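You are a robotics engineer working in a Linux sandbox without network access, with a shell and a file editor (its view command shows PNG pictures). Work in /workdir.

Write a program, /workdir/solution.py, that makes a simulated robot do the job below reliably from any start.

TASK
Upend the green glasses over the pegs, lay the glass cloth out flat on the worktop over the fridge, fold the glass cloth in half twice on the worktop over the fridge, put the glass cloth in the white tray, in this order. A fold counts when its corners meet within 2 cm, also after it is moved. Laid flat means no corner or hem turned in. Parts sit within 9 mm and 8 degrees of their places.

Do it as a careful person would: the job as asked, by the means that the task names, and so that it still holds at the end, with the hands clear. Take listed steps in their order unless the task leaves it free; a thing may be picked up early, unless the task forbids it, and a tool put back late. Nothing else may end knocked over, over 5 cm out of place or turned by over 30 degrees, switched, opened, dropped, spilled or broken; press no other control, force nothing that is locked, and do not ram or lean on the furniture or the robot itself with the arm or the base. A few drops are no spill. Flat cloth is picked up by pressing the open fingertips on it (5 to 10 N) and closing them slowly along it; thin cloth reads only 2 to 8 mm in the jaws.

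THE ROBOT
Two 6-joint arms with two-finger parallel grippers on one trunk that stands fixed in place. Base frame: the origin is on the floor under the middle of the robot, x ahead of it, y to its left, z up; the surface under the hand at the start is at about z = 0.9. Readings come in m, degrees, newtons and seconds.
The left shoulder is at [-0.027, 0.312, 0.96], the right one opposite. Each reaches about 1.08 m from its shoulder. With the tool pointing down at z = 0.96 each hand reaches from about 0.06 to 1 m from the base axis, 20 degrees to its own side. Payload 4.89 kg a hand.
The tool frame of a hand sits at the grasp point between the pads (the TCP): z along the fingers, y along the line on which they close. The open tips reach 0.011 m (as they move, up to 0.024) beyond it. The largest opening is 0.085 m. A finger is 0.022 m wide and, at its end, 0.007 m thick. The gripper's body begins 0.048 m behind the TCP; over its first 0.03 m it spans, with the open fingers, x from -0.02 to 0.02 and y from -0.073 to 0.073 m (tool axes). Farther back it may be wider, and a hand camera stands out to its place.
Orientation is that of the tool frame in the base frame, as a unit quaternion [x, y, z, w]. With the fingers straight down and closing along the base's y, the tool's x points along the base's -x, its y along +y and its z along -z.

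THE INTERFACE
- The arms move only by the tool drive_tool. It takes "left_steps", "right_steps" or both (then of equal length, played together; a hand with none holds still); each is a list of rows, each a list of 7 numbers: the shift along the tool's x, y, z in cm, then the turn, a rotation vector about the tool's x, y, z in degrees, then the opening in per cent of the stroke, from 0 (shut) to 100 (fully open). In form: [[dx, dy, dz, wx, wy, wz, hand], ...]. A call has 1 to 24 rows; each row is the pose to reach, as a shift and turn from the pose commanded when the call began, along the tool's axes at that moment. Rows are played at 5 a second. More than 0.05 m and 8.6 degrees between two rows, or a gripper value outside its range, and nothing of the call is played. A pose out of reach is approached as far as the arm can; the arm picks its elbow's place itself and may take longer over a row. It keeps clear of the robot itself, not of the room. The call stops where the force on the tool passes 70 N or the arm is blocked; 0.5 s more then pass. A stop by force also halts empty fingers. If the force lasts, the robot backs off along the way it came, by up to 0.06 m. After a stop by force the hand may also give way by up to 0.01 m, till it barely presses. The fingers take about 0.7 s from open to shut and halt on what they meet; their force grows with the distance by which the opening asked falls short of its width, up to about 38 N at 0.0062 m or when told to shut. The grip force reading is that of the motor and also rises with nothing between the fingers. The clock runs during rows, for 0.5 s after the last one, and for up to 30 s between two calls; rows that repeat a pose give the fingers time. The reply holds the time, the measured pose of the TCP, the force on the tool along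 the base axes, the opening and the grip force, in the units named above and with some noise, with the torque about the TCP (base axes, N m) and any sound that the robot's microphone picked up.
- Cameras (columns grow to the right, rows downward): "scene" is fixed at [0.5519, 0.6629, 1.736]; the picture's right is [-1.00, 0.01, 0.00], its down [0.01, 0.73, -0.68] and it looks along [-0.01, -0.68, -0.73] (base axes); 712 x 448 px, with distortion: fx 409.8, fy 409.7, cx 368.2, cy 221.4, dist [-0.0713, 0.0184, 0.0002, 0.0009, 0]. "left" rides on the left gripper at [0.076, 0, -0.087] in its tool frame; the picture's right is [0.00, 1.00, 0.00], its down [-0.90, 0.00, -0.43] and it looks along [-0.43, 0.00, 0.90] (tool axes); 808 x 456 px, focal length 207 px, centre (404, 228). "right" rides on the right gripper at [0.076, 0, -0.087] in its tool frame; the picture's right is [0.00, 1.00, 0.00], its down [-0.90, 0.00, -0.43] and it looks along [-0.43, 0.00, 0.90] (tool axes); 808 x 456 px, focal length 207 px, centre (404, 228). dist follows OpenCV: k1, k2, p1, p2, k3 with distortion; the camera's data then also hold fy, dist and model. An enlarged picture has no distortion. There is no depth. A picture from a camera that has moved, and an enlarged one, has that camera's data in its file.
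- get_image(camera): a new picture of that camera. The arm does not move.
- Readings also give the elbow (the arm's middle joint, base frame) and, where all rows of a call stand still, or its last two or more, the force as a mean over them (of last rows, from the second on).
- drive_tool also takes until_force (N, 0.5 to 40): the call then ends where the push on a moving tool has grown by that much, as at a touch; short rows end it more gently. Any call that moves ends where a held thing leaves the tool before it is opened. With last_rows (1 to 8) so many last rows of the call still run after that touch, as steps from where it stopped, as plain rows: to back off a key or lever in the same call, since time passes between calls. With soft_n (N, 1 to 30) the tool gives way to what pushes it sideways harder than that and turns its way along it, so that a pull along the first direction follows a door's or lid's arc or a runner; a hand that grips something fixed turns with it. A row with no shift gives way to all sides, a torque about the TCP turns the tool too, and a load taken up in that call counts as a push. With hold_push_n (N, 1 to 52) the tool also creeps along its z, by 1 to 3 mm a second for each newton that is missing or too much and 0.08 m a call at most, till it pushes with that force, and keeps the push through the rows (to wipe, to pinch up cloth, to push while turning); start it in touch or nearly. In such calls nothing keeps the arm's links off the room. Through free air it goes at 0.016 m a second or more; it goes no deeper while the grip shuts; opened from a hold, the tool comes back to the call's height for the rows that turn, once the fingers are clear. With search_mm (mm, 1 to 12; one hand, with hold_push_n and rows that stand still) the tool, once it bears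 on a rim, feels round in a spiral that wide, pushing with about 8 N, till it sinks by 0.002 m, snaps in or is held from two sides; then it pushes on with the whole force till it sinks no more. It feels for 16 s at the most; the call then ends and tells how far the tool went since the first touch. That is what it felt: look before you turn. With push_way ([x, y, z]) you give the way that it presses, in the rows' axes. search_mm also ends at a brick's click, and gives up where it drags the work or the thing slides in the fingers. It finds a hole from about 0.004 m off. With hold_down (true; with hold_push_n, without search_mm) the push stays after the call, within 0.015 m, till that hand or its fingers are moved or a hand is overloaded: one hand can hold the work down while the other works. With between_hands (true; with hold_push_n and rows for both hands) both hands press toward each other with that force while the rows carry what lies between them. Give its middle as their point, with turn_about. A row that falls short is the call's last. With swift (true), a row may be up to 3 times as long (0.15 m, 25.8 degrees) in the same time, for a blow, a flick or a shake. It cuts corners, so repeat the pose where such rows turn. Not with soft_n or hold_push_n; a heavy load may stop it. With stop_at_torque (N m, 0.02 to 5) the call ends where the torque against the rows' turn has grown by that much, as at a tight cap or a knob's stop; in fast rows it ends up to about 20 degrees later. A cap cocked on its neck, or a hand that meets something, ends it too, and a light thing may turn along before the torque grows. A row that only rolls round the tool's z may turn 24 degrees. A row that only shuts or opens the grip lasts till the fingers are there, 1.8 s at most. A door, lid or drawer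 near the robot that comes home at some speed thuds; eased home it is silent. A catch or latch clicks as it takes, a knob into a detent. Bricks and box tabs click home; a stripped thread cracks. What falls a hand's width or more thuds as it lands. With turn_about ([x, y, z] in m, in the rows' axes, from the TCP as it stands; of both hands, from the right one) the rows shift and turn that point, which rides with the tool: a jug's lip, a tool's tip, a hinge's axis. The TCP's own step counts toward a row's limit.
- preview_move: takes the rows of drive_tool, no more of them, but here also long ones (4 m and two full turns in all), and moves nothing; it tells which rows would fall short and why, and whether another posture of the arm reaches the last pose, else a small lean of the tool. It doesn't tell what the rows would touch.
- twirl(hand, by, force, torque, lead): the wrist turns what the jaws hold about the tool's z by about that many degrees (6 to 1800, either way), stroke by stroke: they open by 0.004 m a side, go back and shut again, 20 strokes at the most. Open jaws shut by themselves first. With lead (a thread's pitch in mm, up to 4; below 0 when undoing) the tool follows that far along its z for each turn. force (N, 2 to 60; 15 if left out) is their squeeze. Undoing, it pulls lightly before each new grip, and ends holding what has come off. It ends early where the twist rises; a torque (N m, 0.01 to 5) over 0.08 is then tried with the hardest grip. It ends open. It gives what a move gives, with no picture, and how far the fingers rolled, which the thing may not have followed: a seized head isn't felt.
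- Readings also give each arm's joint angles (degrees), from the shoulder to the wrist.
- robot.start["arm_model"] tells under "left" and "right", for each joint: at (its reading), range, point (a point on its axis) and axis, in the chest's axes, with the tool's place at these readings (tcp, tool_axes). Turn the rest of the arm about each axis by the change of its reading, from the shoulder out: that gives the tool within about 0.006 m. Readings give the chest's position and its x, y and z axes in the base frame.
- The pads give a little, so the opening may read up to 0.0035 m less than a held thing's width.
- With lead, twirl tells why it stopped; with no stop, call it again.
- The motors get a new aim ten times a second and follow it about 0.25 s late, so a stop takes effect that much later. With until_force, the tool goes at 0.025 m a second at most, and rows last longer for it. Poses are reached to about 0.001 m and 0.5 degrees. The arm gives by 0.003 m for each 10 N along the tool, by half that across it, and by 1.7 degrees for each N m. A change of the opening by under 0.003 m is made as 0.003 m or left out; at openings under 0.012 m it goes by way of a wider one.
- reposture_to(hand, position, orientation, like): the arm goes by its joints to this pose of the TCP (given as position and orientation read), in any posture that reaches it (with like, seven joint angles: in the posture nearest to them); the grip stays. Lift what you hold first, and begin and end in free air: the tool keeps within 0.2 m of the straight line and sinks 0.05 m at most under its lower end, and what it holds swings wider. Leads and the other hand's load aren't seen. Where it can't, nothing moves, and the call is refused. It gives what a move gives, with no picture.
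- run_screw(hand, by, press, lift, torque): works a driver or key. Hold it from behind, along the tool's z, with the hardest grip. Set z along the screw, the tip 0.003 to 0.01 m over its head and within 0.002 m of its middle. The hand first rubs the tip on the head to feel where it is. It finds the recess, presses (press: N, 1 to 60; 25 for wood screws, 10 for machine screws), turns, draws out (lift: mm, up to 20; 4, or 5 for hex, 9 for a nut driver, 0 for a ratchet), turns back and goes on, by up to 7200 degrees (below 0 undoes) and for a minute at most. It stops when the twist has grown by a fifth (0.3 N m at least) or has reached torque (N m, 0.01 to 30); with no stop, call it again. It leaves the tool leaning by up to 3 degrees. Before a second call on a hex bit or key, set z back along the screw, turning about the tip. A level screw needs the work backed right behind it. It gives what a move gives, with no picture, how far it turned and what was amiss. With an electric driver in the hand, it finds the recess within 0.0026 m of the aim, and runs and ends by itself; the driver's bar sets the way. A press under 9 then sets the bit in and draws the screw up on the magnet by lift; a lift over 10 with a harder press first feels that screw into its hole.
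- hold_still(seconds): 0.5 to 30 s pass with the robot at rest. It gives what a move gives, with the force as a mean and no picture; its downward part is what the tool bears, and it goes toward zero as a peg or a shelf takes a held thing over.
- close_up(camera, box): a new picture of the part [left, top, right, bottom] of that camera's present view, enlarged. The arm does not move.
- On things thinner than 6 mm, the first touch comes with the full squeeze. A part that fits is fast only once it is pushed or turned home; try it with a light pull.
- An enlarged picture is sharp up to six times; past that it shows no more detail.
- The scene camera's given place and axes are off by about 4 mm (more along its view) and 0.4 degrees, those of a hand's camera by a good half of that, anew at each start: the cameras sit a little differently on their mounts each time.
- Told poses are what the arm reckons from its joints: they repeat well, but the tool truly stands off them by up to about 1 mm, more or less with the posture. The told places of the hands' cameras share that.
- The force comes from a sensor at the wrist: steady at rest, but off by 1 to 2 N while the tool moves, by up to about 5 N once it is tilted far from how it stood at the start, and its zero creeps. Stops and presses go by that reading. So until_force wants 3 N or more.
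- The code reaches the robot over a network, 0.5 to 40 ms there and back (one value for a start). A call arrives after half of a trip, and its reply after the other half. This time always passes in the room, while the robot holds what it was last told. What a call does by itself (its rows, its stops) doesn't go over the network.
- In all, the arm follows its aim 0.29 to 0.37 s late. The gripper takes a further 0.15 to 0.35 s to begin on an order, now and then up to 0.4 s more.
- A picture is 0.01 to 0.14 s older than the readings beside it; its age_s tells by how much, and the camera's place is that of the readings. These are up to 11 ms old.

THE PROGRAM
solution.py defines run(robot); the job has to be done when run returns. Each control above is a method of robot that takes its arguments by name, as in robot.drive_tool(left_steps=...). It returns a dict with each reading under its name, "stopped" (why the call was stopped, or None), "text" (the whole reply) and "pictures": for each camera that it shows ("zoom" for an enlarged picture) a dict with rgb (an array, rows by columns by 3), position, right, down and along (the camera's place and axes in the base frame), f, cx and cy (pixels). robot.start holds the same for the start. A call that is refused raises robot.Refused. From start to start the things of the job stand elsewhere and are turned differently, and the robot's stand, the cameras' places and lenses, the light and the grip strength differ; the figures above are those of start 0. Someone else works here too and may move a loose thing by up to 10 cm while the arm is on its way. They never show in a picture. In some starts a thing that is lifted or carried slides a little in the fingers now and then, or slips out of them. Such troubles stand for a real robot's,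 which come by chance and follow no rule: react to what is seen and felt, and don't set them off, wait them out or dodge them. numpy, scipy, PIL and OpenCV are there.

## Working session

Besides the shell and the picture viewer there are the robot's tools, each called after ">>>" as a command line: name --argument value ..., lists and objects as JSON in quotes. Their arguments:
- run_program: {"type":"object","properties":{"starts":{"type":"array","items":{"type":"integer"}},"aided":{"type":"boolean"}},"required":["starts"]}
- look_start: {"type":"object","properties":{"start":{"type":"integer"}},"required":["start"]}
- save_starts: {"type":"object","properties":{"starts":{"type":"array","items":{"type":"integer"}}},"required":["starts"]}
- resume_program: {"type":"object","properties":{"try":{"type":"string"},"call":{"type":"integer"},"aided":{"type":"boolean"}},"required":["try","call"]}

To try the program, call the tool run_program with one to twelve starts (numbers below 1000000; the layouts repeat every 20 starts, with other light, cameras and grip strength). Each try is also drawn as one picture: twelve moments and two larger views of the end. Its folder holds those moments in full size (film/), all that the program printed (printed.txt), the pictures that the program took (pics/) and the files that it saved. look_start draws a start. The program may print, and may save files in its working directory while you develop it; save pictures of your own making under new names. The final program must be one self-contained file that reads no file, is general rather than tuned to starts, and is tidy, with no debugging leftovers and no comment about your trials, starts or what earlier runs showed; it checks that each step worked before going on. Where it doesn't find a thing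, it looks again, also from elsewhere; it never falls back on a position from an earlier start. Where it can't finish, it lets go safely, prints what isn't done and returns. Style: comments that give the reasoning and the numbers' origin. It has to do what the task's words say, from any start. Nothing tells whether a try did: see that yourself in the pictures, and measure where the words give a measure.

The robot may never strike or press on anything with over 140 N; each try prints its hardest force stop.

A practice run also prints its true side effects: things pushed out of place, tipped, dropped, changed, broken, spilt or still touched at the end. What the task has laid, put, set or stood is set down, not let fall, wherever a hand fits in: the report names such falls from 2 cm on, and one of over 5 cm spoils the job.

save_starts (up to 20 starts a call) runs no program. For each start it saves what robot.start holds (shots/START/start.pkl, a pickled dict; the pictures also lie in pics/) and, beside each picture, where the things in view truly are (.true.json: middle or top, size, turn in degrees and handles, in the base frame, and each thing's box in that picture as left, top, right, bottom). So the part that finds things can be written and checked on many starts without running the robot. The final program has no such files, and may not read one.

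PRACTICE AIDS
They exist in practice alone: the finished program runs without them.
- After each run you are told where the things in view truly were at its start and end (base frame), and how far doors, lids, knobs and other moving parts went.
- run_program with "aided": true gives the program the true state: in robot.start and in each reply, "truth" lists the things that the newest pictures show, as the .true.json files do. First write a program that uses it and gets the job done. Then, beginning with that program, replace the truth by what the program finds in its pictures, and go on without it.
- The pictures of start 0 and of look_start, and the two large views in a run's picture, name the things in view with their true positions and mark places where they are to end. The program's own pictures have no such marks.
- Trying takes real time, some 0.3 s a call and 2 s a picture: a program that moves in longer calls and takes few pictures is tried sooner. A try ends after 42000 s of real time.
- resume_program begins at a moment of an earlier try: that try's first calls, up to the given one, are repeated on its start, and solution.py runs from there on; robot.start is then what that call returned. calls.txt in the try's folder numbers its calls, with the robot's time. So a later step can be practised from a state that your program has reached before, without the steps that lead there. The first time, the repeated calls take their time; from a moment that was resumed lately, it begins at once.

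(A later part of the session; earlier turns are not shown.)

```bash
cd /workdir; cat src/e_cloth.py
```

```text
# The cloth, measured flat; and where it is worked on: on the worktop over the fridge (x 0.32 to 0.82,
# y -0.24 to 0.36), as far from the peg board's side as the reach of both hands allows.
CLOTH_LENGTH, CLOTH_WIDTH = 0.44, 0.32
SPREAD_Y, FIRST_FOLD = 0.1, np.array([0.42, -0.04])
WORKTOP = Map((FRONT_EDGE + 0.005, 0.83), (-0.58, 0.39))
LOOKOUTS = {"left": Pose([0.57, 0.21, 1.26], down()), "right": Pose([0.56, -0.23, 1.25], down())}
SURVEY_BOXES = {"left": [104, 0, 604, 282], "right": [204, 0, 704, 282]}

# Two ways to take a corner, as (the hand's turn against the diagonal, depth along it, opening).
# Closed along the diagonal, the jaws raise a pleat from which the cloth hangs smooth, and which they can
# draw out again on the bare worktop. Closed across it, they fold the corner into a little fin and take
# all its layers; the tip stays at the fingers' edge, where it can be placed on other cloth.
PLEAT, FIN, BUNCH, PINCH_PUSH = (90, 0.042, 0.052), (0, 0.016, 0.054), (0, 0.026, 0.066), 7
VARIANT = {"depth": 0.018, "pitch": 30, "carry": 0.026, "rounds": 9}  # dev
# Once let go and smoothed, the tip lies this far ahead of where the fingers stood, and this far outside.
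FIN_AHEAD, FIN_OUTSIDE = 0.017, 0.008
# Empty jaws read 0. A fresh pinch under 1.4 mm has only the hem's rim and will not last.
HOLDS_CLOTH, GOOD_PINCH = 0.0008, 0.0014
LEFT_LEAN = 20


class Hem:
    """Two hands that hold the ends of an edge and move as one.

    `line` is the heading from the right hand to the left one, `twists` are the hands' yaws against it.
    """

    def __init__(self, grips, twists, leans=None):
        across = grips["left"] - grips["right"]
        self.middle, self.half = (grips["left"] + grips["right"]) / 2, norm(across) / 2
        self.line = 90 + wrapped(bearing(across) - 90)
        self.twists, self.leans = twists, leans or dict.fromkeys(SIDES, 0.0)

    def poses(self, middle, height, line=90.0, tilt=0.0, half=None):
        """Both hands, with their fingertips this high over the worktop; `tilt` leans them forward for reach."""
        return {side: fingertips_at(at(middle, TABLE + height) + sign * (half or self.half) * heading(line),
                                    spin(Y, -tilt) @ down(line + self.twists[side], self.leans[side]))
                for side, sign in zip(SIDES, (1, -1))}


def by_side(stations):
    return {side: [station[side] for station in stations] for side in SIDES}


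class ClothWork:
    """Spreads the cloth, folds it twice and lays it in the tray."""

    def __init__(self, body, tray, posts):
        self.body, self.tray, self.posts = body, tray, posts
        self.last_held, self.missed = [], []

    # Looking

    def withdraw(self):
        """Both hands to their lookouts, each turning the way round that leaves the most room."""
        body, options = self.body, []
        for turns in itertools.product((0, 180), repeat=2):
            ways = {}
            for side, turn in zip(SIDES, turns):
                raised = body.aim[side].shifted(max(0.0, TABLE + 0.14 - body.aim[side].p[2]) * Z)
                halfway = raised.toward(LOOKOUTS[side], 0.5)
                ways[side] = [raised, Pose(halfway.p, spin(Z, turn) @ halfway.R), LOOKOUTS[side]]
            options.append((min(body.room(ways, 0.03, self.posts), 0.01) - sum(turns) * 1e-5, len(options), ways))
        body.opening.update(left=0.0, right=0.0)
        body.go(**max(options)[2])

    def survey(self):
        """Look at the worktop with both hands' cameras."""
        body = self.body
        self.withdraw()
        pictures = [body.look(side, SURVEY_BOXES[side]) for side in SIDES]
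        outline = pale_outline(pictures, WORKTOP, self.tray.covers(WORKTOP.xy, 0.035))
        if outline is None:
            raise Trouble("the cloth is not in sight")
        sheet = Sheet(outline, pictures)
        dev_sheet(body, sheet)  # dev
        return sheet

    def sharpened(self, corner, pictures, reach):
        """The corner with its tip as near pictures show it, or None if it is not within reach of its old place."""
        area = Map.around(corner.p + 0.02 * corner.inward, reach + 0.05)
        outline = pale_outline(pictures, area, self.tray.covers(area.xy, 0.012))
        if outline is None:
            return None
        seen = outline[np.argmin(outline @ corner.inward)]
        print("   tip", mm(corner.p), mm(seen))  # dev
        return corner.moved(seen) if norm(seen - corner.p) < reach else None

    # Gripping

    @staticmethod
    def approach(corner, yaw, grip):
        """Two places to look at a corner from, far enough apart to tell glare from cloth, and the way down on it."""
        _, depth, opening = grip
        return [fingertips_at(at(corner.p + inside * corner.inward, TABLE + height), down(yaw), opening)
                for inside, height in ((depth - 0.05, 0.14), (depth + 0.006, 0.085), (depth, 0.025), (depth, 0.006))]

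    def pinch(self, corners, yaws, grip, first_reach=0.025):
        """Look at the corners from close by, then press the open fingers down and close them slowly."""
        body, opening = self.body, grip[2]
        for reach in (first_reach, 0.05, 0.05):
            pictures = {side: [] for side in corners}
            body.opening.update(dict.fromkeys(corners, opening))
            for station in (0, 1):
                body.go(**{side: self.approach(corner, yaws[side], grip)[station] for side, corner in corners.items()})
                for side in corners:
                    pictures[side].insert(0, body.look(side))
            seen = {side: self.sharpened(corner, pictures[side], reach) for side, corner in corners.items()}
            if None in seen.values():
                self.missed += [corners[side].p for side in seen if seen[side] is None]
                raise Trouble("a corner of the cloth is not where it was")
            corners = seen
            body.go(**{side: self.approach(corner, yaws[side], grip)[2:] for side, corner in corners.items()})
            self.work_jaws(corners, [opening] * 4 + [*np.arange(opening - 0.006, 0.011, -0.006), 0, 0], PINCH_PUSH)
            dev(body, "pinched")  # dev
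            corners = {side: corner for side, corner in corners.items() if body.width(side) < GOOD_PINCH}
            if not corners:
                return
            self.work_jaws(corners, np.linspace(0.012, opening, 6), 3)
            body.go(**{side: body.aim[side].shifted(0.06 * Z) for side in corners})
        self.missed += [corner.p for corner in corners.values()]
        raise Trouble("the fingers do not catch the cloth")

    def hopeless(self, corner):
        """Whether two tries at this place have come to nothing."""
        return sum(norm(corner.p - place) < 0.015 for place in self.missed) >= 2

    def work_jaws(self, sides, openings, push=None):
        """Move the jaws while the fingertips stay at their height, or keep pressing with `push`."""
        body = self.body
        tracks = {side: [(body.aim[side].back(tip(opening) - tip(body.opening[side])), opening) for opening in openings]
                  for side in sides}
        stopped = body.play(tracks, **({"hold_push_n": push} if push else {}))
        if stopped:
            raise Trouble(stopped)

    def holds(self, side):
        return self.body.opening[side] == 0 and HOLDS_CLOTH < self.body.width(side) < 0.025

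    def check_hold(self):
        if not all(map(self.holds, SIDES)):
            raise Trouble("the cloth is not in the fingers")

    def carry(self, stations, step=0.03):
        self.body.go(step=step, **by_side(stations))
        self.check_hold()

    def stretch(self, hem, middle, height, longest):
        """Part the hands till the edge pulls; ease it by the 4 mm that each hand runs on after that."""
        body = self.body
        body.play(body.tracks(by_side([hem.poses(middle, height, half=longest / 2)]), 0.003), until_force=3)
        self.check_hold()
        hem.half = norm(body.fingertips("left") - body.fingertips("right")) / 2 - 0.004
        print("   span", round(2 * hem.half, 3), body.force("left"), body.force("right"))  # dev

    def let_go(self, opening=0.045):
        self.work_jaws(SIDES, np.linspace(0.012, opening, 5))
        self.body.go(step=0.025, **{side: self.body.aim[side].shifted(0.05 * Z) for side in SIDES})

    # Laying out flat

    def slide(self, sheet):
        """Press on the heap and draw it toward the worktop's middle: the corners that trail behind come open.

        Beyond about 0.24 m, half the cloth's diagonal, they would be drawn together again.
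        """
        body, shift = self.body, np.array([0.49, 0.04]) - sheet.middle
        way, far = unit(shift), min(norm(shift), 0.24)
        start = sheet.middle - 0.03 * way + (0.05, 0)
        R = down(90 + wrapped(2 * (bearing(way) - 90)) / 2)
        body.opening["right"] = STROKE
        body.go(left=Pose([0.45, 0.42, 1.22], down()),
                right=[fingertips_at(at(start, TABLE + up), R, STROKE) for up in (0.17, 0.025)])
        lengths = [0] * 7 + [*np.linspace(0.02, far, 12), far]
        body.play({"right": [(body.aim["right"].shifted(length * at(way, 0)), STROKE) for length in lengths]}, hold_push_n=3)

    def plan_hold(self, pairs, grip, hanging):
        """Of the ways to take a pair of corners and lift them to `hanging`, the best one that has room.

        pairs holds (merit, a, b), where a's first edge leads to b; `hanging(a, left_holds_a)` gives the
        place and height to lift to and a further merit, or None if that choice of hands will not do.
        """
        options = []
        for (merit, a, b), left_holds_a in itertools.product(pairs, (True, False)):
            goal = hanging(a, left_holds_a)
            for flips in itertools.product((0, 180), repeat=2) if goal else ():
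                # With its camera outside the corner a hand sees the tip best.
                options.append((merit + goal[2] - sum(flips) / 900, a, b, left_holds_a, flips, goal))
        for _, a, b, left_holds_a, flips, (middle, height, _) in sorted(options, key=lambda option: -option[0]):
            corners = dict(zip(SIDES, (a, b) if left_holds_a else (b, a)))
            yaws = {side: wrapped(corners[side].heading + grip[0] + flip) for side, flip in zip(SIDES, flips)}
            hem = Hem({side: corner.p + grip[1] * corner.inward for side, corner in corners.items()}, {})
            if abs(hem.line - 90) > 120 or hem.half < 0.09:
                continue
            for side, corner, back in zip(SIDES, corners.values(), (180, 0)):
                hem.twists[side] = yaws[side] - hem.line - wrapped(corner.edge(corner is a) + back - hem.line)
            rise = [hem.poses(hem.middle + share * (middle - hem.middle), up, hem.line + turn * (90 - hem.line))
                    for share, up, turn in ((0, 0.06, 0), (0.5, 0.45 * height, 0.1), (0.8, 0.72 * height, 0.55), (1, height, 1))]
            ways = {side: self.approach(corners[side], yaws[side], grip)[::3] + by_side(rise)[side] for side in SIDES}
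            room = self.body.room(ways, grip[2], self.posts)
            if room > 0.012 and self.body.in_reach(ways, grip[2]):
                print("   option", left_holds_a, flips, round(hem.line), round(room, 3))  # dev
                return corners, yaws, hem, rise, left_holds_a
        return None

    def neighbours(self, sheet):
        """Pairs of open corners that seem to share an edge, with their merits."""
        pairs = []
        for a, b in itertools.permutations([c for c in sheet.corners if c.free > 0.03 and not self.hopeless(c)], 2):
            way = unit(b.p - a.p)
            facing = heading(a.edge(True))[:2] @ way - heading(b.edge(False))[:2] @ way
            # Neighbours are mirror images of each other. A long edge leaves less to hang, and what
            # is still amiss lies along the edge that was not held last.
            near = norm(b.p - a.p) < 0.025 + (CLOTH_LENGTH if a.long_first else CLOTH_WIDTH)
            if near and facing > (1.85 if a.long_first == b.long_first else -0.5):
                again = sum(norm(corner.p - place) < 0.08 for corner in (a, b) for place in self.last_held)
                pairs.append((facing + a.long_first + 40 * min(a.free, b.free, 0.06) - 0.7 * again, a, b))
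        return pairs

    def far_ends(self, sheet):
        """Pairs of spurs far apart. Hung from any two corners, even opposite ones, the cloth bares the other two."""
        spurs = [spur for spur in sheet.spurs() if not self.hopeless(spur)]
        worth = {spur: 4 * (spur.free - 0.03) + 0.2 * any(norm(spur.p - corner.p) < 0.02 for corner in sheet.corners)
                 - 0.15 * any(norm(spur.p - place) < 0.08 for place in self.last_held) for spur in spurs}
        return [(10 * (norm(b.p - a.p) + worth[a] + worth[b]), a, b) for a, b in itertools.combinations(spurs, 2)
                if norm(b.p - a.p) + worth[a] + worth[b] > 0.25]

    def spread(self, pairs, grip):
        """Hang the cloth from two corners and draw it down over the worktop. False if no pair has room."""
        body = self.body
        plan = self.plan_hold(pairs, grip, lambda a, left_holds_a: (
            np.array([0.5, SPREAD_Y]), 0.36, -1.0 * (left_holds_a and not a.long_first)))
        if plan is None:
            return False
        corners, yaws, hem, rise, toward_robot = plan
        self.pinch(corners, yaws, grip)
        self.carry(rise)
        self.stretch(hem, (0.5, SPREAD_Y), 0.36, 0.5)
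        dev(body, "hang")  # dev
        # The span tells which edge is held. A hem that lands curled under stays so, for cloth clings to
        # cloth; so it is first drawn along while it barely touches, and then laid down at 45 degrees.
        if 2 * hem.half < 0.3:
            toward_robot, y, stations = False, 0.06, ((0.25, 0.45, 0), (0.36, 0.37, 0), (0.68, 0.05, 8), (0.73, 0.007, 0))
        elif toward_robot and grip is PLEAT:
            y, stations = SPREAD_Y, ((0.76, 0.32, 20), (0.66, 0.24, 10), (0.465, 0.05, 0), (0.41, 0.007, 0))
        else:
            toward_robot, y, stations = False, SPREAD_Y, ((0.27, 0.32, 0), (0.39, 0.24, 0), (0.585, 0.05, 0), (0.64, 0.007, 0))
        forward = -1 if toward_robot else 1
        outs = {side: unit([forward, sign, 0]) for side, sign in zip(SIDES, (1, -1))}
        way = [hem.poses((x, y), height, tilt=tilt) for x, height, tilt in stations]
        # The tips land while the hands draw back a little, so that they point outward.
        self.carry(way[:-1] + [{side: way[-1][side].shifted(0.012 * Z) for side in SIDES}])
        self.carry([{side: way[-1][side].shifted(-0.016 * outs[side] - 0.004 * Z) for side in SIDES}], 0.006)
        dev(body, "laid")  # dev
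        self.last_held = [body.fingertips(side)[:2] for side in SIDES]
        if grip is BUNCH:
            self.let_go()
            return True
        openings = [0.0] * 4 + [*np.linspace(0.012, grip[2], 8)] + [grip[2]] * 3
        shifts = [0.0] * 5 + [*np.linspace(0.004, grip[2] / 2 + 0.02, 9)] + [grip[2] / 2 + 0.02]
        body.play({side: [(body.aim[side].back(tip(opening) - tip(0)).shifted(shift * outs[side]), opening)
                          for opening, shift in zip(openings, shifts)] for side in SIDES}, hold_push_n=4)
        return True

    @staticmethod
    def trail(side, yaw):
        """The ways on which one hand draws the hanging cloth out along the worktop, while the other keeps aside."""
        sign = 1 if side == "left" else -1
        R = down(wrapped(180 * round((yaw + 90 * sign) / 180) - 90 * sign))
        return {side: [fingertips_at(at(xy, TABLE + height), R) for xy, height in (((0.45, -0.08 * sign), 0.4), ((0.5, 0.29 * sign), 0.007))],
                SIDES[sign > 0]: [Pose([0.45, -0.42 * sign, 1.22], down())]}

    def lay_trail(self, side):
        ways = self.trail(side, bearing(-self.body.aim[side].R[:, 0]))
        self.body.go(**{other: way for other, way in ways.items() if other != side})
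        self.body.go(**{side: ways[side]})
        self.last_held = [self.body.fingertips(side)[:2]]
        self.work_jaws([side], np.linspace(0.012, 0.045, 5))

    def draw_out(self, sheet):
        """Lift a heap by one spur and trail it out: what hangs lowest is always a corner."""
        for spur, side, flip in itertools.product(sheet.spurs(), SIDES, (0, 180)):
            yaw = wrapped(spur.heading + flip)
            ways, lift = self.trail(side, yaw), fingertips_at(at(spur.p, TABLE + 0.15), down(yaw))
            ways[side][:0] = self.approach(spur, yaw, BUNCH)[::3] + [lift]
            if not self.hopeless(spur) and self.body.room(ways, BUNCH[2], self.posts) > 0.012:
                self.body.go(**{other: way for other, way in ways.items() if other != side})
                self.pinch({side: spur}, {side: yaw}, BUNCH)
                self.body.go(**{side: lift})
                return self.lay_trail(side)
        self.slide(sheet)

    def put_down(self):
        """After a mishap: lay down whatever the hands still hold, and let go."""
        body = self.body
        body.note(body.robot.hold_still(seconds=0.5))
        holding = [side for side in SIDES if self.holds(side)]
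        if not holding:
            return
        middle = np.mean([body.fingertips(side) for side in holding], 0)
        if len(holding) == 1 and middle[2] > TABLE + 0.12:
            return self.lay_trail(holding[0])
        if middle[2] > TABLE + 0.04:
            # Drawn along while it sinks, the cloth lands stretched out and not in a heap.
            shift = at((0.66 if middle[0] < 0.55 else 0.42, np.clip(middle[1], 0.0, 0.12)), TABLE + 0.012) - middle
            body.play(body.tracks({side: [body.aim[side].shifted(shift * (1, 1, side in holding))] for side in SIDES}))
        body.jaws(**dict.fromkeys(holding, 0.04))

    def lay_flat(self):
        for _ in range(VARIANT["rounds"]):
            sheet = self.survey()
            if sheet.is_flat():
                return sheet
            try:
                if sheet.middle[1] < -0.15 or sheet.outline[:, 1].min() < -0.33:
                    self.slide(sheet)
                elif not (self.spread(self.neighbours(sheet), PLEAT) or self.spread(self.far_ends(sheet), BUNCH)):
                    self.draw_out(sheet)
            except Trouble as trouble:
                print("   mishap", trouble)  # dev
                self.put_down()
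        raise Trouble("the cloth does not come flat")

    # Folding

    def lay_lower_half(self, hem, length, forward, line, goal):
        """Lay the hanging cloth's lower half with its end at `goal`; gives its corners as they lie there.

        The end is drawn along while it barely touches, for a corner that lands curled under stays so.
        """
        body, drop = self.body, length - 0.02
        for _ in range(3):
            self.carry([hem.poses(goal + 0.08 * forward, drop + 0.02, line)])
            dev(body, "hang")  # dev
            self.carry([hem.poses(goal - back * forward, up, line) for back, up in (
                (0.115, drop - 0.07), (length / 2 + 0.05, length / 2 - 0.03), (length / 2 - 0.01, length / 2 - 0.01))], 0.025)
            dev(body, "laid")  # dev
            lying = {}
            for side, sign in zip(SIDES, (1, -1)):
                outward = sign * heading(line)[:2]
                guess = Corner(goal + (hem.half + 0.015) * outward, bearing(-forward - outward))
                lying[side] = self.sharpened(guess, [body.look(side)], 0.07) or guess
            across = lying["left"].p - lying["right"].p
            if norm(across) > 2 * hem.half + 0.005 and abs(across @ forward) < 0.035:
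                break
        return lying

    def fold(self, hem, length, out, goal, height, guides):
        """Fold the hanging cloth without turning the held corners over.

        Its lower half is laid away from `goal`, against the heading `out`; then the hands come back over
        it and set their corners on those that lie there, as the hands' cameras show them.
        """
        body, line, forward = self.body, 90 if abs(out) == 180 else 180, heading(out)[:2]
        lying, pictures = self.lay_lower_half(hem, length, forward, line, goal), {side: [] for side in SIDES}

        def over(back, up):
            across = lying["left"].p - lying["right"].p
            half = min(hem.half, norm(across) / 2 - FIN_OUTSIDE)
            middle = np.mean([lying[side].p - sign * (half + FIN_OUTSIDE) * unit(across)
                              for side, sign in zip(SIDES, (1, -1)) if side in guides], 0)
            return hem.poses(middle - (back + FIN_AHEAD) * forward, up, line + wrapped(bearing(across) - line), half=half)

        # On the way back the upper half gets 2 cm of slack, which the crease's round takes up.
        for stations, reach in ((((length / 2 - 0.05, length / 2 - 0.02), (0.04, 0.065)), 0.04), (((0.01, 0.032),), 0.02)):
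            self.carry([over(*station) for station in stations], 0.02)
            dev(body, "back")  # dev
            for side in SIDES:
                pictures[side].insert(0, body.look(side))
                lying[side] = self.sharpened(lying[side], pictures[side], reach) or lying[side]
        self.carry([over(0.001, 0.02), over(0, height)], 0.02)
        dev(body, "down", SIDES)  # dev
        self.work_jaws(SIDES, [0.0] * 4 + [*np.linspace(0.012, 0.05, 7)], 4)
        body.go(step=0.025, **{side: body.aim[side].shifted(0.06 * Z) for side in SIDES})
        dev(body, "released")  # dev

    def fold_once(self, sheet):
        """Short edge on short edge, with the corners toward the robot."""
        ends, grip = sheet.ends, FIN
        pairs = [(0.0, ends[i], ends[(i + 1) % 4]) for i in np.argsort(sheet.sides)[:2]]
        plan = self.plan_hold(pairs, grip, lambda a, left_holds_a: (FIRST_FOLD, CLOTH_LENGTH, 0.0) if left_holds_a else None)
        if plan is None:
            raise Trouble("the cloth's corners are out of reach")
        corners, yaws, hem, rise, _ = plan
        self.pinch(corners, yaws, grip)
        self.carry(rise)
        self.stretch(hem, FIRST_FOLD, CLOTH_LENGTH, CLOTH_WIDTH + 0.02)
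        self.fold(hem, CLOTH_LENGTH, 180, FIRST_FOLD, 0.008, SIDES)

    def take_end(self, near, far, depth, flip):
        """Take an end of the folded cloth: its loose corners with the left hand, its crease with the right.

        The hands are only 0.19 m apart, so the left one grips first and then leans out of the way.
        """
        body, grip = self.body, (0, depth, 0.03 + 1.4 * depth)
        yaws = {"left": near.heading, "right": wrapped(far.heading + flip)}
        body.go(right=Pose([0.6, -0.36, 1.22], down(yaws["right"])))
        self.pinch({"left": near}, yaws, grip)
        body.go(left=fingertips_at(body.fingertips("left") + 0.008 * Z, down(yaws["left"], LEFT_LEAN)))
        self.pinch({"right": far}, yaws, grip, 0.05)
        return yaws

    def fold_again(self, sheet):
        """The right end over the top onto the left one; hung up, the lower corners would fall apart."""
        body, lying = self.body, sheet.ends[0]
        self.take_end(sheet.ends[1], sheet.ends[2], VARIANT["depth"], 0)
        start, pictures = body.fingertips("left")[:2], []
        span = norm(body.fingertips("right")[:2] - start)
        forward, aside = heading(sheet.yaw + 90)[:2], heading(sheet.yaw)[:2]
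        length = (lying.p - start) @ forward

        def over(back, up, pitch, more=0.0):
            end = lying.p - 0.05 * forward + 0.028 * aside
            place = start + (1 - back / length) * (end - start)
            return {side: fingertips_at(at(place + across * aside, TABLE + up),
                                        spin(Y, -roll) @ down(sheet.yaw + 90, -pitch))
                    for side, across, roll in (("left", -more / 2, 14), ("right", span + more / 2, 0))}

        pitch = VARIANT["pitch"]
        self.carry([over(length - 0.03, 0.045, 0)], 0.02)
        self.carry([over(length / 2 + 0.03, length / 2 - 0.02, 0)], 0.02)
        body.play(body.tracks(by_side([over(length / 2 + 0.03, length / 2 - 0.02, 0, 0.06)]), 0.003), until_force=3)
        span = norm(body.fingertips("right") - body.fingertips("left")) - 0.008
        dev(body, "lifted")  # dev
        for stations, reach in ((((length / 2 - 0.02, length / 2 - 0.015, 0), (0.06, 0.07, 0)), 0.04), (((0.02, 0.035, pitch / 2),), 0.02)):
            self.carry([over(*station) for station in stations], 0.02)
            dev(body, "back")  # dev
            pictures.insert(0, body.look("left"))
            lying = self.sharpened(lying, pictures, reach) or lying
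        self.carry([over(0, 0.017, pitch)], 0.02)
        dev(body, "down", ["left"])  # dev
        self.let_go()
        dev(body, "released", ["left"])  # dev
        body.go(right=[body.aim["right"].shifted(0.1 * Z), Pose([0.6, -0.25, 1.22], down(45))])

    # Into the tray

    def put_in_tray(self, sheet):
        """Carry the packet by its open edge, so that its corners stay together, and lay it in from the wall's side.

        The wall is 0.12 m from the tray's middle, so both hands lean away from it.
        """
        body, tray = self.body, self.tray
        yaws, line = self.take_end(sheet.ends[0], sheet.ends[3], VARIANT["carry"], 180), 180 + sheet.yaw
        hem = Hem({side: body.fingertips(side)[:2] for side in SIDES},
                  {side: yaws[side] - line for side in SIDES}, {"left": LEFT_LEAN, "right": 0.0})
        along, across = heading(tray.yaw), heading(tray.yaw + 90)

        def hands(middle, height, left_lean, right_lean):
            axes = {"left": spin(np.cross(heading(-80), Z), left_lean) @ down(-60),
                    "right": spin(np.cross(heading(-125), Z), right_lean) @ down(60)}
            return {side: fingertips_at(at(middle, TABLE + height) - sign * hem.half * along, axes[side])
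                    for side, sign in zip(SIDES, (1, -1))}

        def over(aside, *rest):
            return hands(at(tray.middle, 0) + aside * across, *rest)

        self.carry([hem.poses(hem.middle, 0.04, hem.line), hem.poses(hem.middle - (0, 0.08), 0.2, hem.line)])
        dev(body, "hanging")  # dev
        self.carry([over(0.28, 0.21, 30, 20), over(-0.082, 0.21, 55, 55)])
        dev(body, "over")  # dev
        self.carry([over(-0.082, 0.16, 55, 55), over(0.02, 0.06, 35, 42), over(0.062, 0.018, 28, 35)], 0.02)
        dev(body, "laid")  # dev
        body.jaws(left=0.024, right=0.024)
        body.go(step=0.02, **{side: body.aim[side].back(0.1) for side in SIDES})
        body.go(left=[body.aim["left"].shifted([0, 0.2, 0.1]), Pose([0.45, 0.15, 1.2], down())])
        body.go(right=[Pose([0.55, -0.3, 1.2], down(60)), Pose([0.5, -0.4, 1.2], down())])
        body.look("right", [204, 20, 604, 245])  # dev
        dev(body, "end")  # dev
```

```bash
cd /workdir; cat src/c_sight.py; cat exp/e30.py; cat exp/e31.py; cat sh.sh mk.sh
```

```text
class Map:
    """A level patch of the room as a raster: rows run along x, columns along y."""

    def __init__(self, xs, ys, cell=0.001):
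        self.origin, self.cell = np.array([xs[0], ys[0]], float), cell
        self.xy = np.stack(np.meshgrid(np.arange(*xs, cell), np.arange(*ys, cell), indexing="ij"), -1)

    @classmethod
    def around(cls, xy, half, cell=0.001):
        return cls((xy[0] - half, xy[0] + half), (xy[1] - half, xy[1] + half), cell)

    def places(self, cells):
        return self.origin + self.cell * np.asarray(cells, float)

    def disc(self, radius):
        size = 2 * round(radius / self.cell) + 1
        return cv2.getStructuringElement(cv2.MORPH_ELLIPSE, (size, size))


SAMPLES = Map((FRONT_EDGE + 0.02, 0.98), (-0.56, 0.38), 0.005).xy


def against_wood(picture):
    """How much yellower and how much redder than the bare worktop each pixel is, whatever the light's colour."""
    yellow, red = [picture.sample(tone, SAMPLES, TABLE) for tone in picture.tones[1:]]
    # The wood is the reddest large surface; the cloth may cover more than half of what is seen.
    wood = red >= np.nanpercentile(red, 65) if np.isfinite(red).any() else np.ones(red.shape, bool)
    return picture.tones[1] - np.median(yellow[wood]), picture.tones[2] - np.median(red[wood])


def paleness(picture):
    """0 on the wood and about 1 on the cloth and the tray, which are 0.25 less yellow."""
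    return against_wood(picture)[0] / -0.25


def clothness(picture):
    """Paleness without the lamps' sheen, which adds white to the wood's yellow where the cloth covers it up."""
    pale, light = paleness(picture), np.exp(2.2 * picture.tones[0])
    seen = picture.sample(pale, SAMPLES, TABLE)
    white = np.median(seen[seen > 0.75]) if (seen > 0.75).any() else 1.0
    yellow = (light * (1 - np.exp(2.2 * 0.25 * (pale - white)))).astype(np.float32)
    # The sheen is up to 0.1 rad across; round it the wood shows how much yellow the light gives there.
    window = np.ones((int(0.2 * picture.K[0, 0]) | 1,) * 2, np.uint8)
    wood = np.maximum(cv2.dilate(cv2.GaussianBlur(yellow, (0, 0), 3), window), 0.3 * light)
    return np.where(yellow > 0.55 * wood, 0, pale)


def greenness(picture):
    """0 on the wood, the cloth and the wall; 1 where green glass adds 0.2 of yellow over red."""
    yellow, red = against_wood(picture)
    return (yellow - red) / 0.2


class Box:
    """Where a box-shaped thing stands. `size` is its length, its width and the levels of its top and its widest part's foot."""

    def __init__(self, size, x, y, yaw):
        self.size, self.middle, self.yaw = size, np.array([x, y], float), yaw
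        self.axes = np.array([heading(yaw)[:2], heading(yaw + 90)[:2]])

    def covers(self, xy, margin):
        return (np.abs((xy - self.middle) @ self.axes.T) < np.array(self.size[:2]) / 2 + margin).all(-1)

    def peg(self, index):
        return self.middle + PEG_STEPS[index] * self.axes[0]

    def contrast(self, views):
        """The mean step across its outline in the views (picture, image that is 1 on the thing), side by side."""
        steps = []
        for axis, sign in itertools.product((0, 1), (1, -1)):
            out, half = sign * self.axes[axis], self.size[axis] / 2
            edge = self.middle + half * out + np.linspace(-0.42, 0.42, 24)[:, None] * self.size[1 - axis] * self.axes[1 - axis]
            probes = edge + np.array([-0.005, -0.003, -0.001, 0.001, 0.003, 0.005])[:, None, None] * out
            for picture, image in views:
                faces_camera = (picture.p[:2] - self.middle) @ out > half
                seen = picture.sample(image, probes, self.size[3 if faces_camera else 2])
                steps.append(np.nan_to_num(seen[:3].mean(0) - seen[3:].mean(0)).mean())
        return float(np.mean(steps))


def find_box(views, size, area, yaws, known):
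    """The box whose outline stands out best. One that is `known` stays unless another place fits clearly better."""
    with np.errstate(invalid="ignore"):
        layers = np.array([picture.sample(image, area.xy, size[2]) for picture, image in views])
        plan = np.nan_to_num(np.nansum(layers - 0.5, 0) / np.isfinite(layers).sum(0)).astype(np.float32)
    patch, options = Map.around((0, 0), 0.2, area.cell).xy + area.cell / 2, []
    for yaw in yaws:
        inner, outline, outer = [Box(size, 0, 0, yaw).covers(patch, margin) for margin in (-0.016, 0, 0.016)]
        fit = cv2.filter2D(plan, -1, (2.0 * outline - inner - outer).astype(np.float32), borderType=cv2.BORDER_CONSTANT)
        options.append((fit.max(), *area.places(np.unravel_index(fit.argmax(), fit.shape)), yaw))
    start = np.array(max(options)[1:])
    best = optimize.minimize(lambda place: -Box(size, *place).contrast(views), start, method="Nelder-Mead",
                             options={"initial_simplex": start + np.eye(4, 3) * (0.004, 0.004, 1.5), "maxfev": 120})
    found = Box(size, *best.x)
    if known is not None and (-best.fun < max(0.2, 2 * known.contrast(views)) or norm(found.middle - known.middle) < 0.012):
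        return known
    return found if -best.fun > 0.2 else None


def find_board(pictures, known=None):
    """The peg board is 0.09 yellower than the worktop; what lies behind glass tells nothing."""
    views = []
    for picture in pictures:
        yellow, red = against_wood(picture)
        views.append((picture, np.where(red < -0.1, np.nan, np.clip(yellow / 0.09, 0, 1))))
    return find_box(views, BOARD, Map((0.55, 1.06), (-0.6, 0.15), 0.004), range(-130, -49, 4), known)


def find_tray(pictures, known=None):
    views = [(picture, np.clip(paleness(picture), 0, 1)) for picture in pictures]
    return find_box(views, TRAY, Map((FRONT_EDGE, 0.85), (SIDE_WALL, -0.15), 0.004), range(-32, 33, 4), known)


def rims(picture, area):
    """How well a glass's rim fits at each place: a thin dark ring, 0.14 m over the worktop."""
    dark = np.minimum(cv2.morphologyEx(picture.tones[0], cv2.MORPH_BLACKHAT, np.ones((7, 7), np.uint8)) / 0.12, 1)
    dark = np.nan_to_num(picture.sample(dark, area.xy, TABLE + GLASS_HEIGHT))
    # The camera's place is only known to a few millimetres, which makes the ring up to 1 mm larger or smaller.
    on = [ring_mean(dark, radius - 0.0007, radius + 0.0007) for radius in RIM_RADIUS + np.arange(-0.0015, 0.0016, 0.0005)]
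    return np.max(on, 0) - (ring_mean(dark, 0.016, 0.0195) + ring_mean(dark, 0.027, 0.03)) / 2


def ring_mean(plan, inner, outer):
    """The mean over a ring round each place of a millimetre raster."""
    radius = np.hypot(*np.mgrid[-30:31, -30:31]) / 1000
    ring = ((radius >= inner) & (radius < outer)).astype(np.float32)
    return cv2.filter2D(plan, -1, ring / ring.sum(), borderType=cv2.BORDER_CONSTANT)


def find_glasses(pictures, board):
    """Where glasses stand off the board: rims with green inside."""
    area, found = Map((0.4, 0.9), (SIDE_WALL, 0.15)), []
    for picture in pictures:
        fit = rims(picture, area)
        green = np.nan_to_num(picture.sample(np.clip(greenness(picture), 0, 2), area.xy, TABLE + GLASS_HEIGHT))
        for cell in np.argwhere((fit > 0.5) & (ring_mean(green, 0, RIM_RADIUS) > 0.4) & (fit == ndimage.maximum_filter(fit, 31))):
            if not board.covers(area.places(cell), 0.012):
                found.append((fit[tuple(cell)], area.places(cell)))
    glasses = []
    for fit, xy in sorted(found, key=lambda item: -item[0]):
        if all(norm(xy - other) > 2 * GLASS_RADIUS - 0.004 for other in glasses):
            glasses.append(xy)
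    return glasses


def seen_bare(pictures, peg):
    """Whether the pictures show this peg, and none of them shows green glass over it."""
    greens = [picture.sample(greenness(picture), peg + 0.01 * RING[None], level)
              for picture in pictures for level in (BOARD_TOP + 0.03, PEG_TOP - 0.01)]
    return sum(np.isfinite(green).all() for green in greens) >= 2 and not any((green > 1).mean() > 0.3 for green in greens)


def find_rim(picture, xy):
    """The middle of a rim within 12 mm of this place, or None."""
    area = Map.around(xy, 0.045)
    fit = np.where(np.linalg.norm(area.xy - xy, axis=-1) < 0.012, rims(picture, area), 0)
    return area.places(np.unravel_index(fit.argmax(), fit.shape)) if fit.max() > 0.38 else None


def outline_of(mask, area):
    """The outline of a mask's largest patch, anticlockwise from above, in metres."""
    contours = cv2.findContours(mask.astype(np.uint8), cv2.RETR_EXTERNAL, cv2.CHAIN_APPROX_NONE)[0]
    if not contours:
        return None
    points = area.places(max(contours, key=cv2.contourArea)[:, 0, ::-1])
    return points if cv2.contourArea(points.astype(np.float32), True) > 0 else points[::-1]


def line_through(points):
    along_x, along_y, x, y = cv2.fitLine(points.astype(np.float32), cv2.DIST_L1, 0, 1e-4, 1e-3).ravel()
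    return np.array([x, y], float), np.array([along_x, along_y], float)


def cross(a, b):
    return a[..., 0] * b[..., 1] - a[..., 1] * b[..., 0]


class Corner:
    """A corner's tip and the heading into it; its first edge lies clockwise of the second, by `angle`.

    `free` is how far both edges run straight, which tells how much of it lies open.
    """

    def __init__(self, tip_xy, inward, angle=90.0, long_first=None, free=0.0):
        self.p, self.heading, self.angle = np.array(tip_xy[:2], float), inward, angle
        self.long_first, self.free, self.inward = long_first, free, heading(inward)[:2]

    def edge(self, first):
        return self.heading + (-0.5 if first else 0.5) * self.angle

    def moved(self, tip_xy):
        return Corner(tip_xy, self.heading, self.angle, self.long_first, self.free)


def true_corner(outline, index, pictures):
    """The cloth's own corner at this point of its outline, or None where folds make the bend.

    The red lines are 40 mm apart. One runs along each long edge, and the first cross line lies 20 mm
    from the short edge: so the lines tell an own corner, and which of its edges is the long one.
    """
    point, reach = outline[index], np.arange(7, 36)
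    lines = [line_through(outline[(index + s * reach) % len(outline)]) for s in (1, -1)]
    u, v = [way * np.sign(way @ (on - point)) for on, way in lines]
    angle = math.degrees(math.atan2(cross(u, v), u @ v))
    if not 62 < angle < 118:
        return None
    meet = lines[0][0] + u * cross(lines[1][0] - lines[0][0], v) / cross(u, v)
    if norm(meet - point) > 0.011:
        return None
    steps = np.arange(0.006, 0.05, 0.001)
    patch = meet + steps[:, None, None] * u + steps[None, :, None] * v
    for picture in sorted(pictures, key=lambda picture: norm(picture.p[:2] - point)):
        red = picture.sample(picture.tones[2], patch, TABLE + 0.002)
        if np.isnan(red).any():
            continue
        # Along each edge: how much redder it gets about 20 mm from the corner than about 40 mm from it.
        first, second = [np.mean(band[np.abs(steps - 0.02) < 0.007].max(0) - band[np.abs(steps - 0.04) < 0.007].max(0))
                         for band in (red[:, steps < 0.034], red.T[:, steps < 0.034])]
        if first * second < 0 and min(abs(first), abs(second)) > 0.045:
            edges = [outline[(index + s * np.arange(7, 90)) % len(outline)] - meet for s in (1, -1)]
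            free = min((edge @ way)[np.cumsum(np.abs(cross(edge, way)) > 0.007) == 0].max(initial=0)
                       for edge, way in zip(edges, (u, v)))
            return Corner((meet + point) / 2, bearing(u + v), angle, bool(first > 0), free)
    return None


class Sheet:
    """The cloth as it lies: its outline, the box round it, and those of its own corners that lie open."""

    def __init__(self, outline, pictures):
        self.outline, self.pictures = outline, pictures
        self.area = cv2.contourArea(outline.astype(np.float32))
        middle, _, angle = cv2.minAreaRect(outline.astype(np.float32))
        self.middle, self.yaw = np.array(middle, float), (angle + 45) % 90 - 45
        # Anticlockwise: near left, near right, far right, far left.
        self.ends = [Corner(outline[np.argmin(outline @ heading(inward)[:2])], inward)
                     for inward in self.yaw - 45 + 90 * np.arange(4)]
        self.sides = np.array([norm(self.ends[(i + 1) % 4].p - self.ends[i].p) for i in range(4)])
        ahead, behind = np.roll(outline, -18, 0) - outline, np.roll(outline, 18, 0) - outline
        bend = np.arctan2(cross(ahead, behind), (ahead * behind).sum(1)) % (2 * math.pi)
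        sharp = np.flatnonzero((bend < math.radians(130)) & (bend == ndimage.minimum_filter1d(bend, 41, mode="wrap")))
        self.corners = []
        for corner in filter(None, (true_corner(outline, i, pictures) for i in sharp)):
            if all(norm(corner.p - known.p) > 0.02 for known in self.corners):
                self.corners.append(corner)

    def spurs(self):
        """Where the outline juts out, the farthest from the middle first: these are often corners, though bunched up."""
        ahead, behind = np.roll(self.outline, -50, 0), np.roll(self.outline, 50, 0)
        inward = (ahead + behind) / 2 - self.outline
        jut = np.linalg.norm(inward, axis=1) * np.sign(cross(ahead - self.outline, behind - self.outline))
        jut = ndimage.gaussian_filter1d(jut, 2, mode="wrap")
        peaks = np.flatnonzero((jut > 0.018) & (jut == ndimage.maximum_filter1d(jut, 81, mode="wrap")))
        spurs = [Corner(self.outline[i], bearing(inward[i]), 0.0, free=jut[i]) for i in peaks]
        return sorted(spurs, key=lambda spur: -norm(spur.p - self.middle))

    def is_flat(self):
        """All four corners lie open, and no hem is turned in: the outline keeps to their straight joins."""
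        corners = np.array([end.p for end in self.ends])
        dents = [cv2.pointPolygonTest(corners.astype(np.float32), tuple(map(float, p)), True) for p in self.outline[::5]]
        print("   dent", round(1000 * max(dents)), round(1000 * min(dents)))  # dev
        full = np.sort(self.sides) > np.repeat([CLOTH_WIDTH, CLOTH_LENGTH], 2) - 0.028
        return (len(self.corners) == 4 and self.area > 0.925 * CLOTH_LENGTH * CLOTH_WIDTH and full.all() and max(dents) < 0.02
                and (corners > (0.325, -0.235)).all() and (corners < (0.815, 0.355)).all())


def pale_outline(pictures, area, without):
    """The largest pale patch in the first picture; the others fill its blind spots and rule out the lamp's glare."""
    views = [picture.sample(clothness(picture), area.xy, TABLE + 0.002) for picture in pictures]
    pale, possible = views[0], ~without & (area.xy[..., 0] > FRONT_EDGE + 0.005)
    for view in views[1:]:
        possible &= cv2.dilate((~(view < 0.55)).astype(np.uint8), area.disc(0.004)) > 0
        pale = np.where(np.isnan(pale), view, pale)
    mask = cv2.morphologyEx(((pale > 0.55) & possible).astype(np.uint8), cv2.MORPH_CLOSE, area.disc(0.002))
    outline = outline_of(cv2.morphologyEx(mask, cv2.MORPH_OPEN, area.disc(0.002)), area)
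    return outline if outline is not None and len(outline) > 100 else None
import traceback
def run(robot):
    b=Body(robot); G=GlassWork(b); n=start_number(robot)
    VARIANT['depth']=(.018,.026)[n%2]; VARIANT['carry']=(.02,.03)[n//2%2]; VARIANT['rounds']=8; print('variant',n,VARIANT)
    tray=find_tray([Picture(robot.start['pictures']['right'])])
    try:
        G.upend_all(); print('filled',len(G.filled),len(G.standing))
        W=ClothWork(b,tray,G.upended())
        print('== flat'); S=W.lay_flat()
        print('== fold1'); W.fold_once(S); S=W.survey(); peek(b,S,(0,1))
        print('== fold2'); W.fold_again(S); S=W.survey(); peek(b,S,(0,3))
        print('== tray'); W.put_in_tray(S)
    except Exception as e:
        say('TROUBLE',repr(e)[:100],round(b.last['time'])); print(traceback.format_exc()[-900:]); print(b.last['text'][:300]); dev(b,'trouble')
def run(robot):
    b=resumed(robot); W=ClothWork(b,FakeTray(),POSTS0)
    try:
        C=T(b); near={'left':C[2,:2],'right':C[3,:2]}; mid=(near['left']+near['right'])/2; u=unit(near['left']-near['right']); v=np.array([u[1],-u[0]])
        shove(b,{s:mid+sg*.15*u+.09*v for s,sg in zip(SIDES,(1,-1))},{s:np.array([.275+.09,sg*.15]) for s,sg in zip(SIDES,(1,-1))},{'left':-180,'right':0})
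        b.go(**{s:fingertips_at(np.array([.3,sg*.2,1.0]),scoop_axes(s,0,0),STROKE) for s,sg in zip(SIDES,(1,-1))})
        dev(b,'over',SIDES)
        for y in (.2,.065):
            for tilt in (35,45):
                out=f'{y} {tilt}:'
                for head in (-30,-15,0,10,20,30):
                    ways={s:[lower_at((.29,sg*y,z),scoop_axes(s,head,tilt),STROKE) for z in (.96,.86)] for s,sg in zip(SIDES,(1,-1))}
                    r=robot.preview_move(**{s+'_steps':b.rows(s,[(p,STROKE) for p in w]) for s,w in ways.items()})['text']
                    out+=f" {head}:{'ok' if 'every row is in reach' in r else '--'}"
                    if 'every row' not in r and head in(0,-15): print(y,tilt,head,r[:260])
                print(out)
        b.go(**{s:lower_at((.24,sg*.2,.93),scoop_axes(s,25,30),STROKE) for s,sg in zip(SIDES,(1,-1))})
        for s in SIDES: b.look(s)
        dev(b,'front')
    except Exception as e:
        say('TROUBLE',repr(e)[:100],round(b.last['time'])); print(traceback.format_exc()[-900:]); print(b.last['text'][:300]); dev(b,'trouble')
#!/bin/bash
# sh.sh [cols scale fields]: log and zoom montage of the newest run
cd /workdir; R=$(ls -d runs/* | tail -1); echo $R; cut -c1-170 $R/log.txt | sed 's/survey L([^)]*)w[0-9.]* R([^)]*)w[0-9.]* /s /' | grep -v "^   S "
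cd $R/pics; python3 ../../../mont.py ../../../v/a.png ${1:-4} ${2:-0.42} $(echo $(ls *_zoom.png) | cut -d' ' -f${3:-1-})
#!/bin/bash
# mk.sh [experiment]: joins the parts (and an experiment's run) into solution.py
cd /workdir; cat src/*.py $@ > solution.py; python3 -m py_compile solution.py
```

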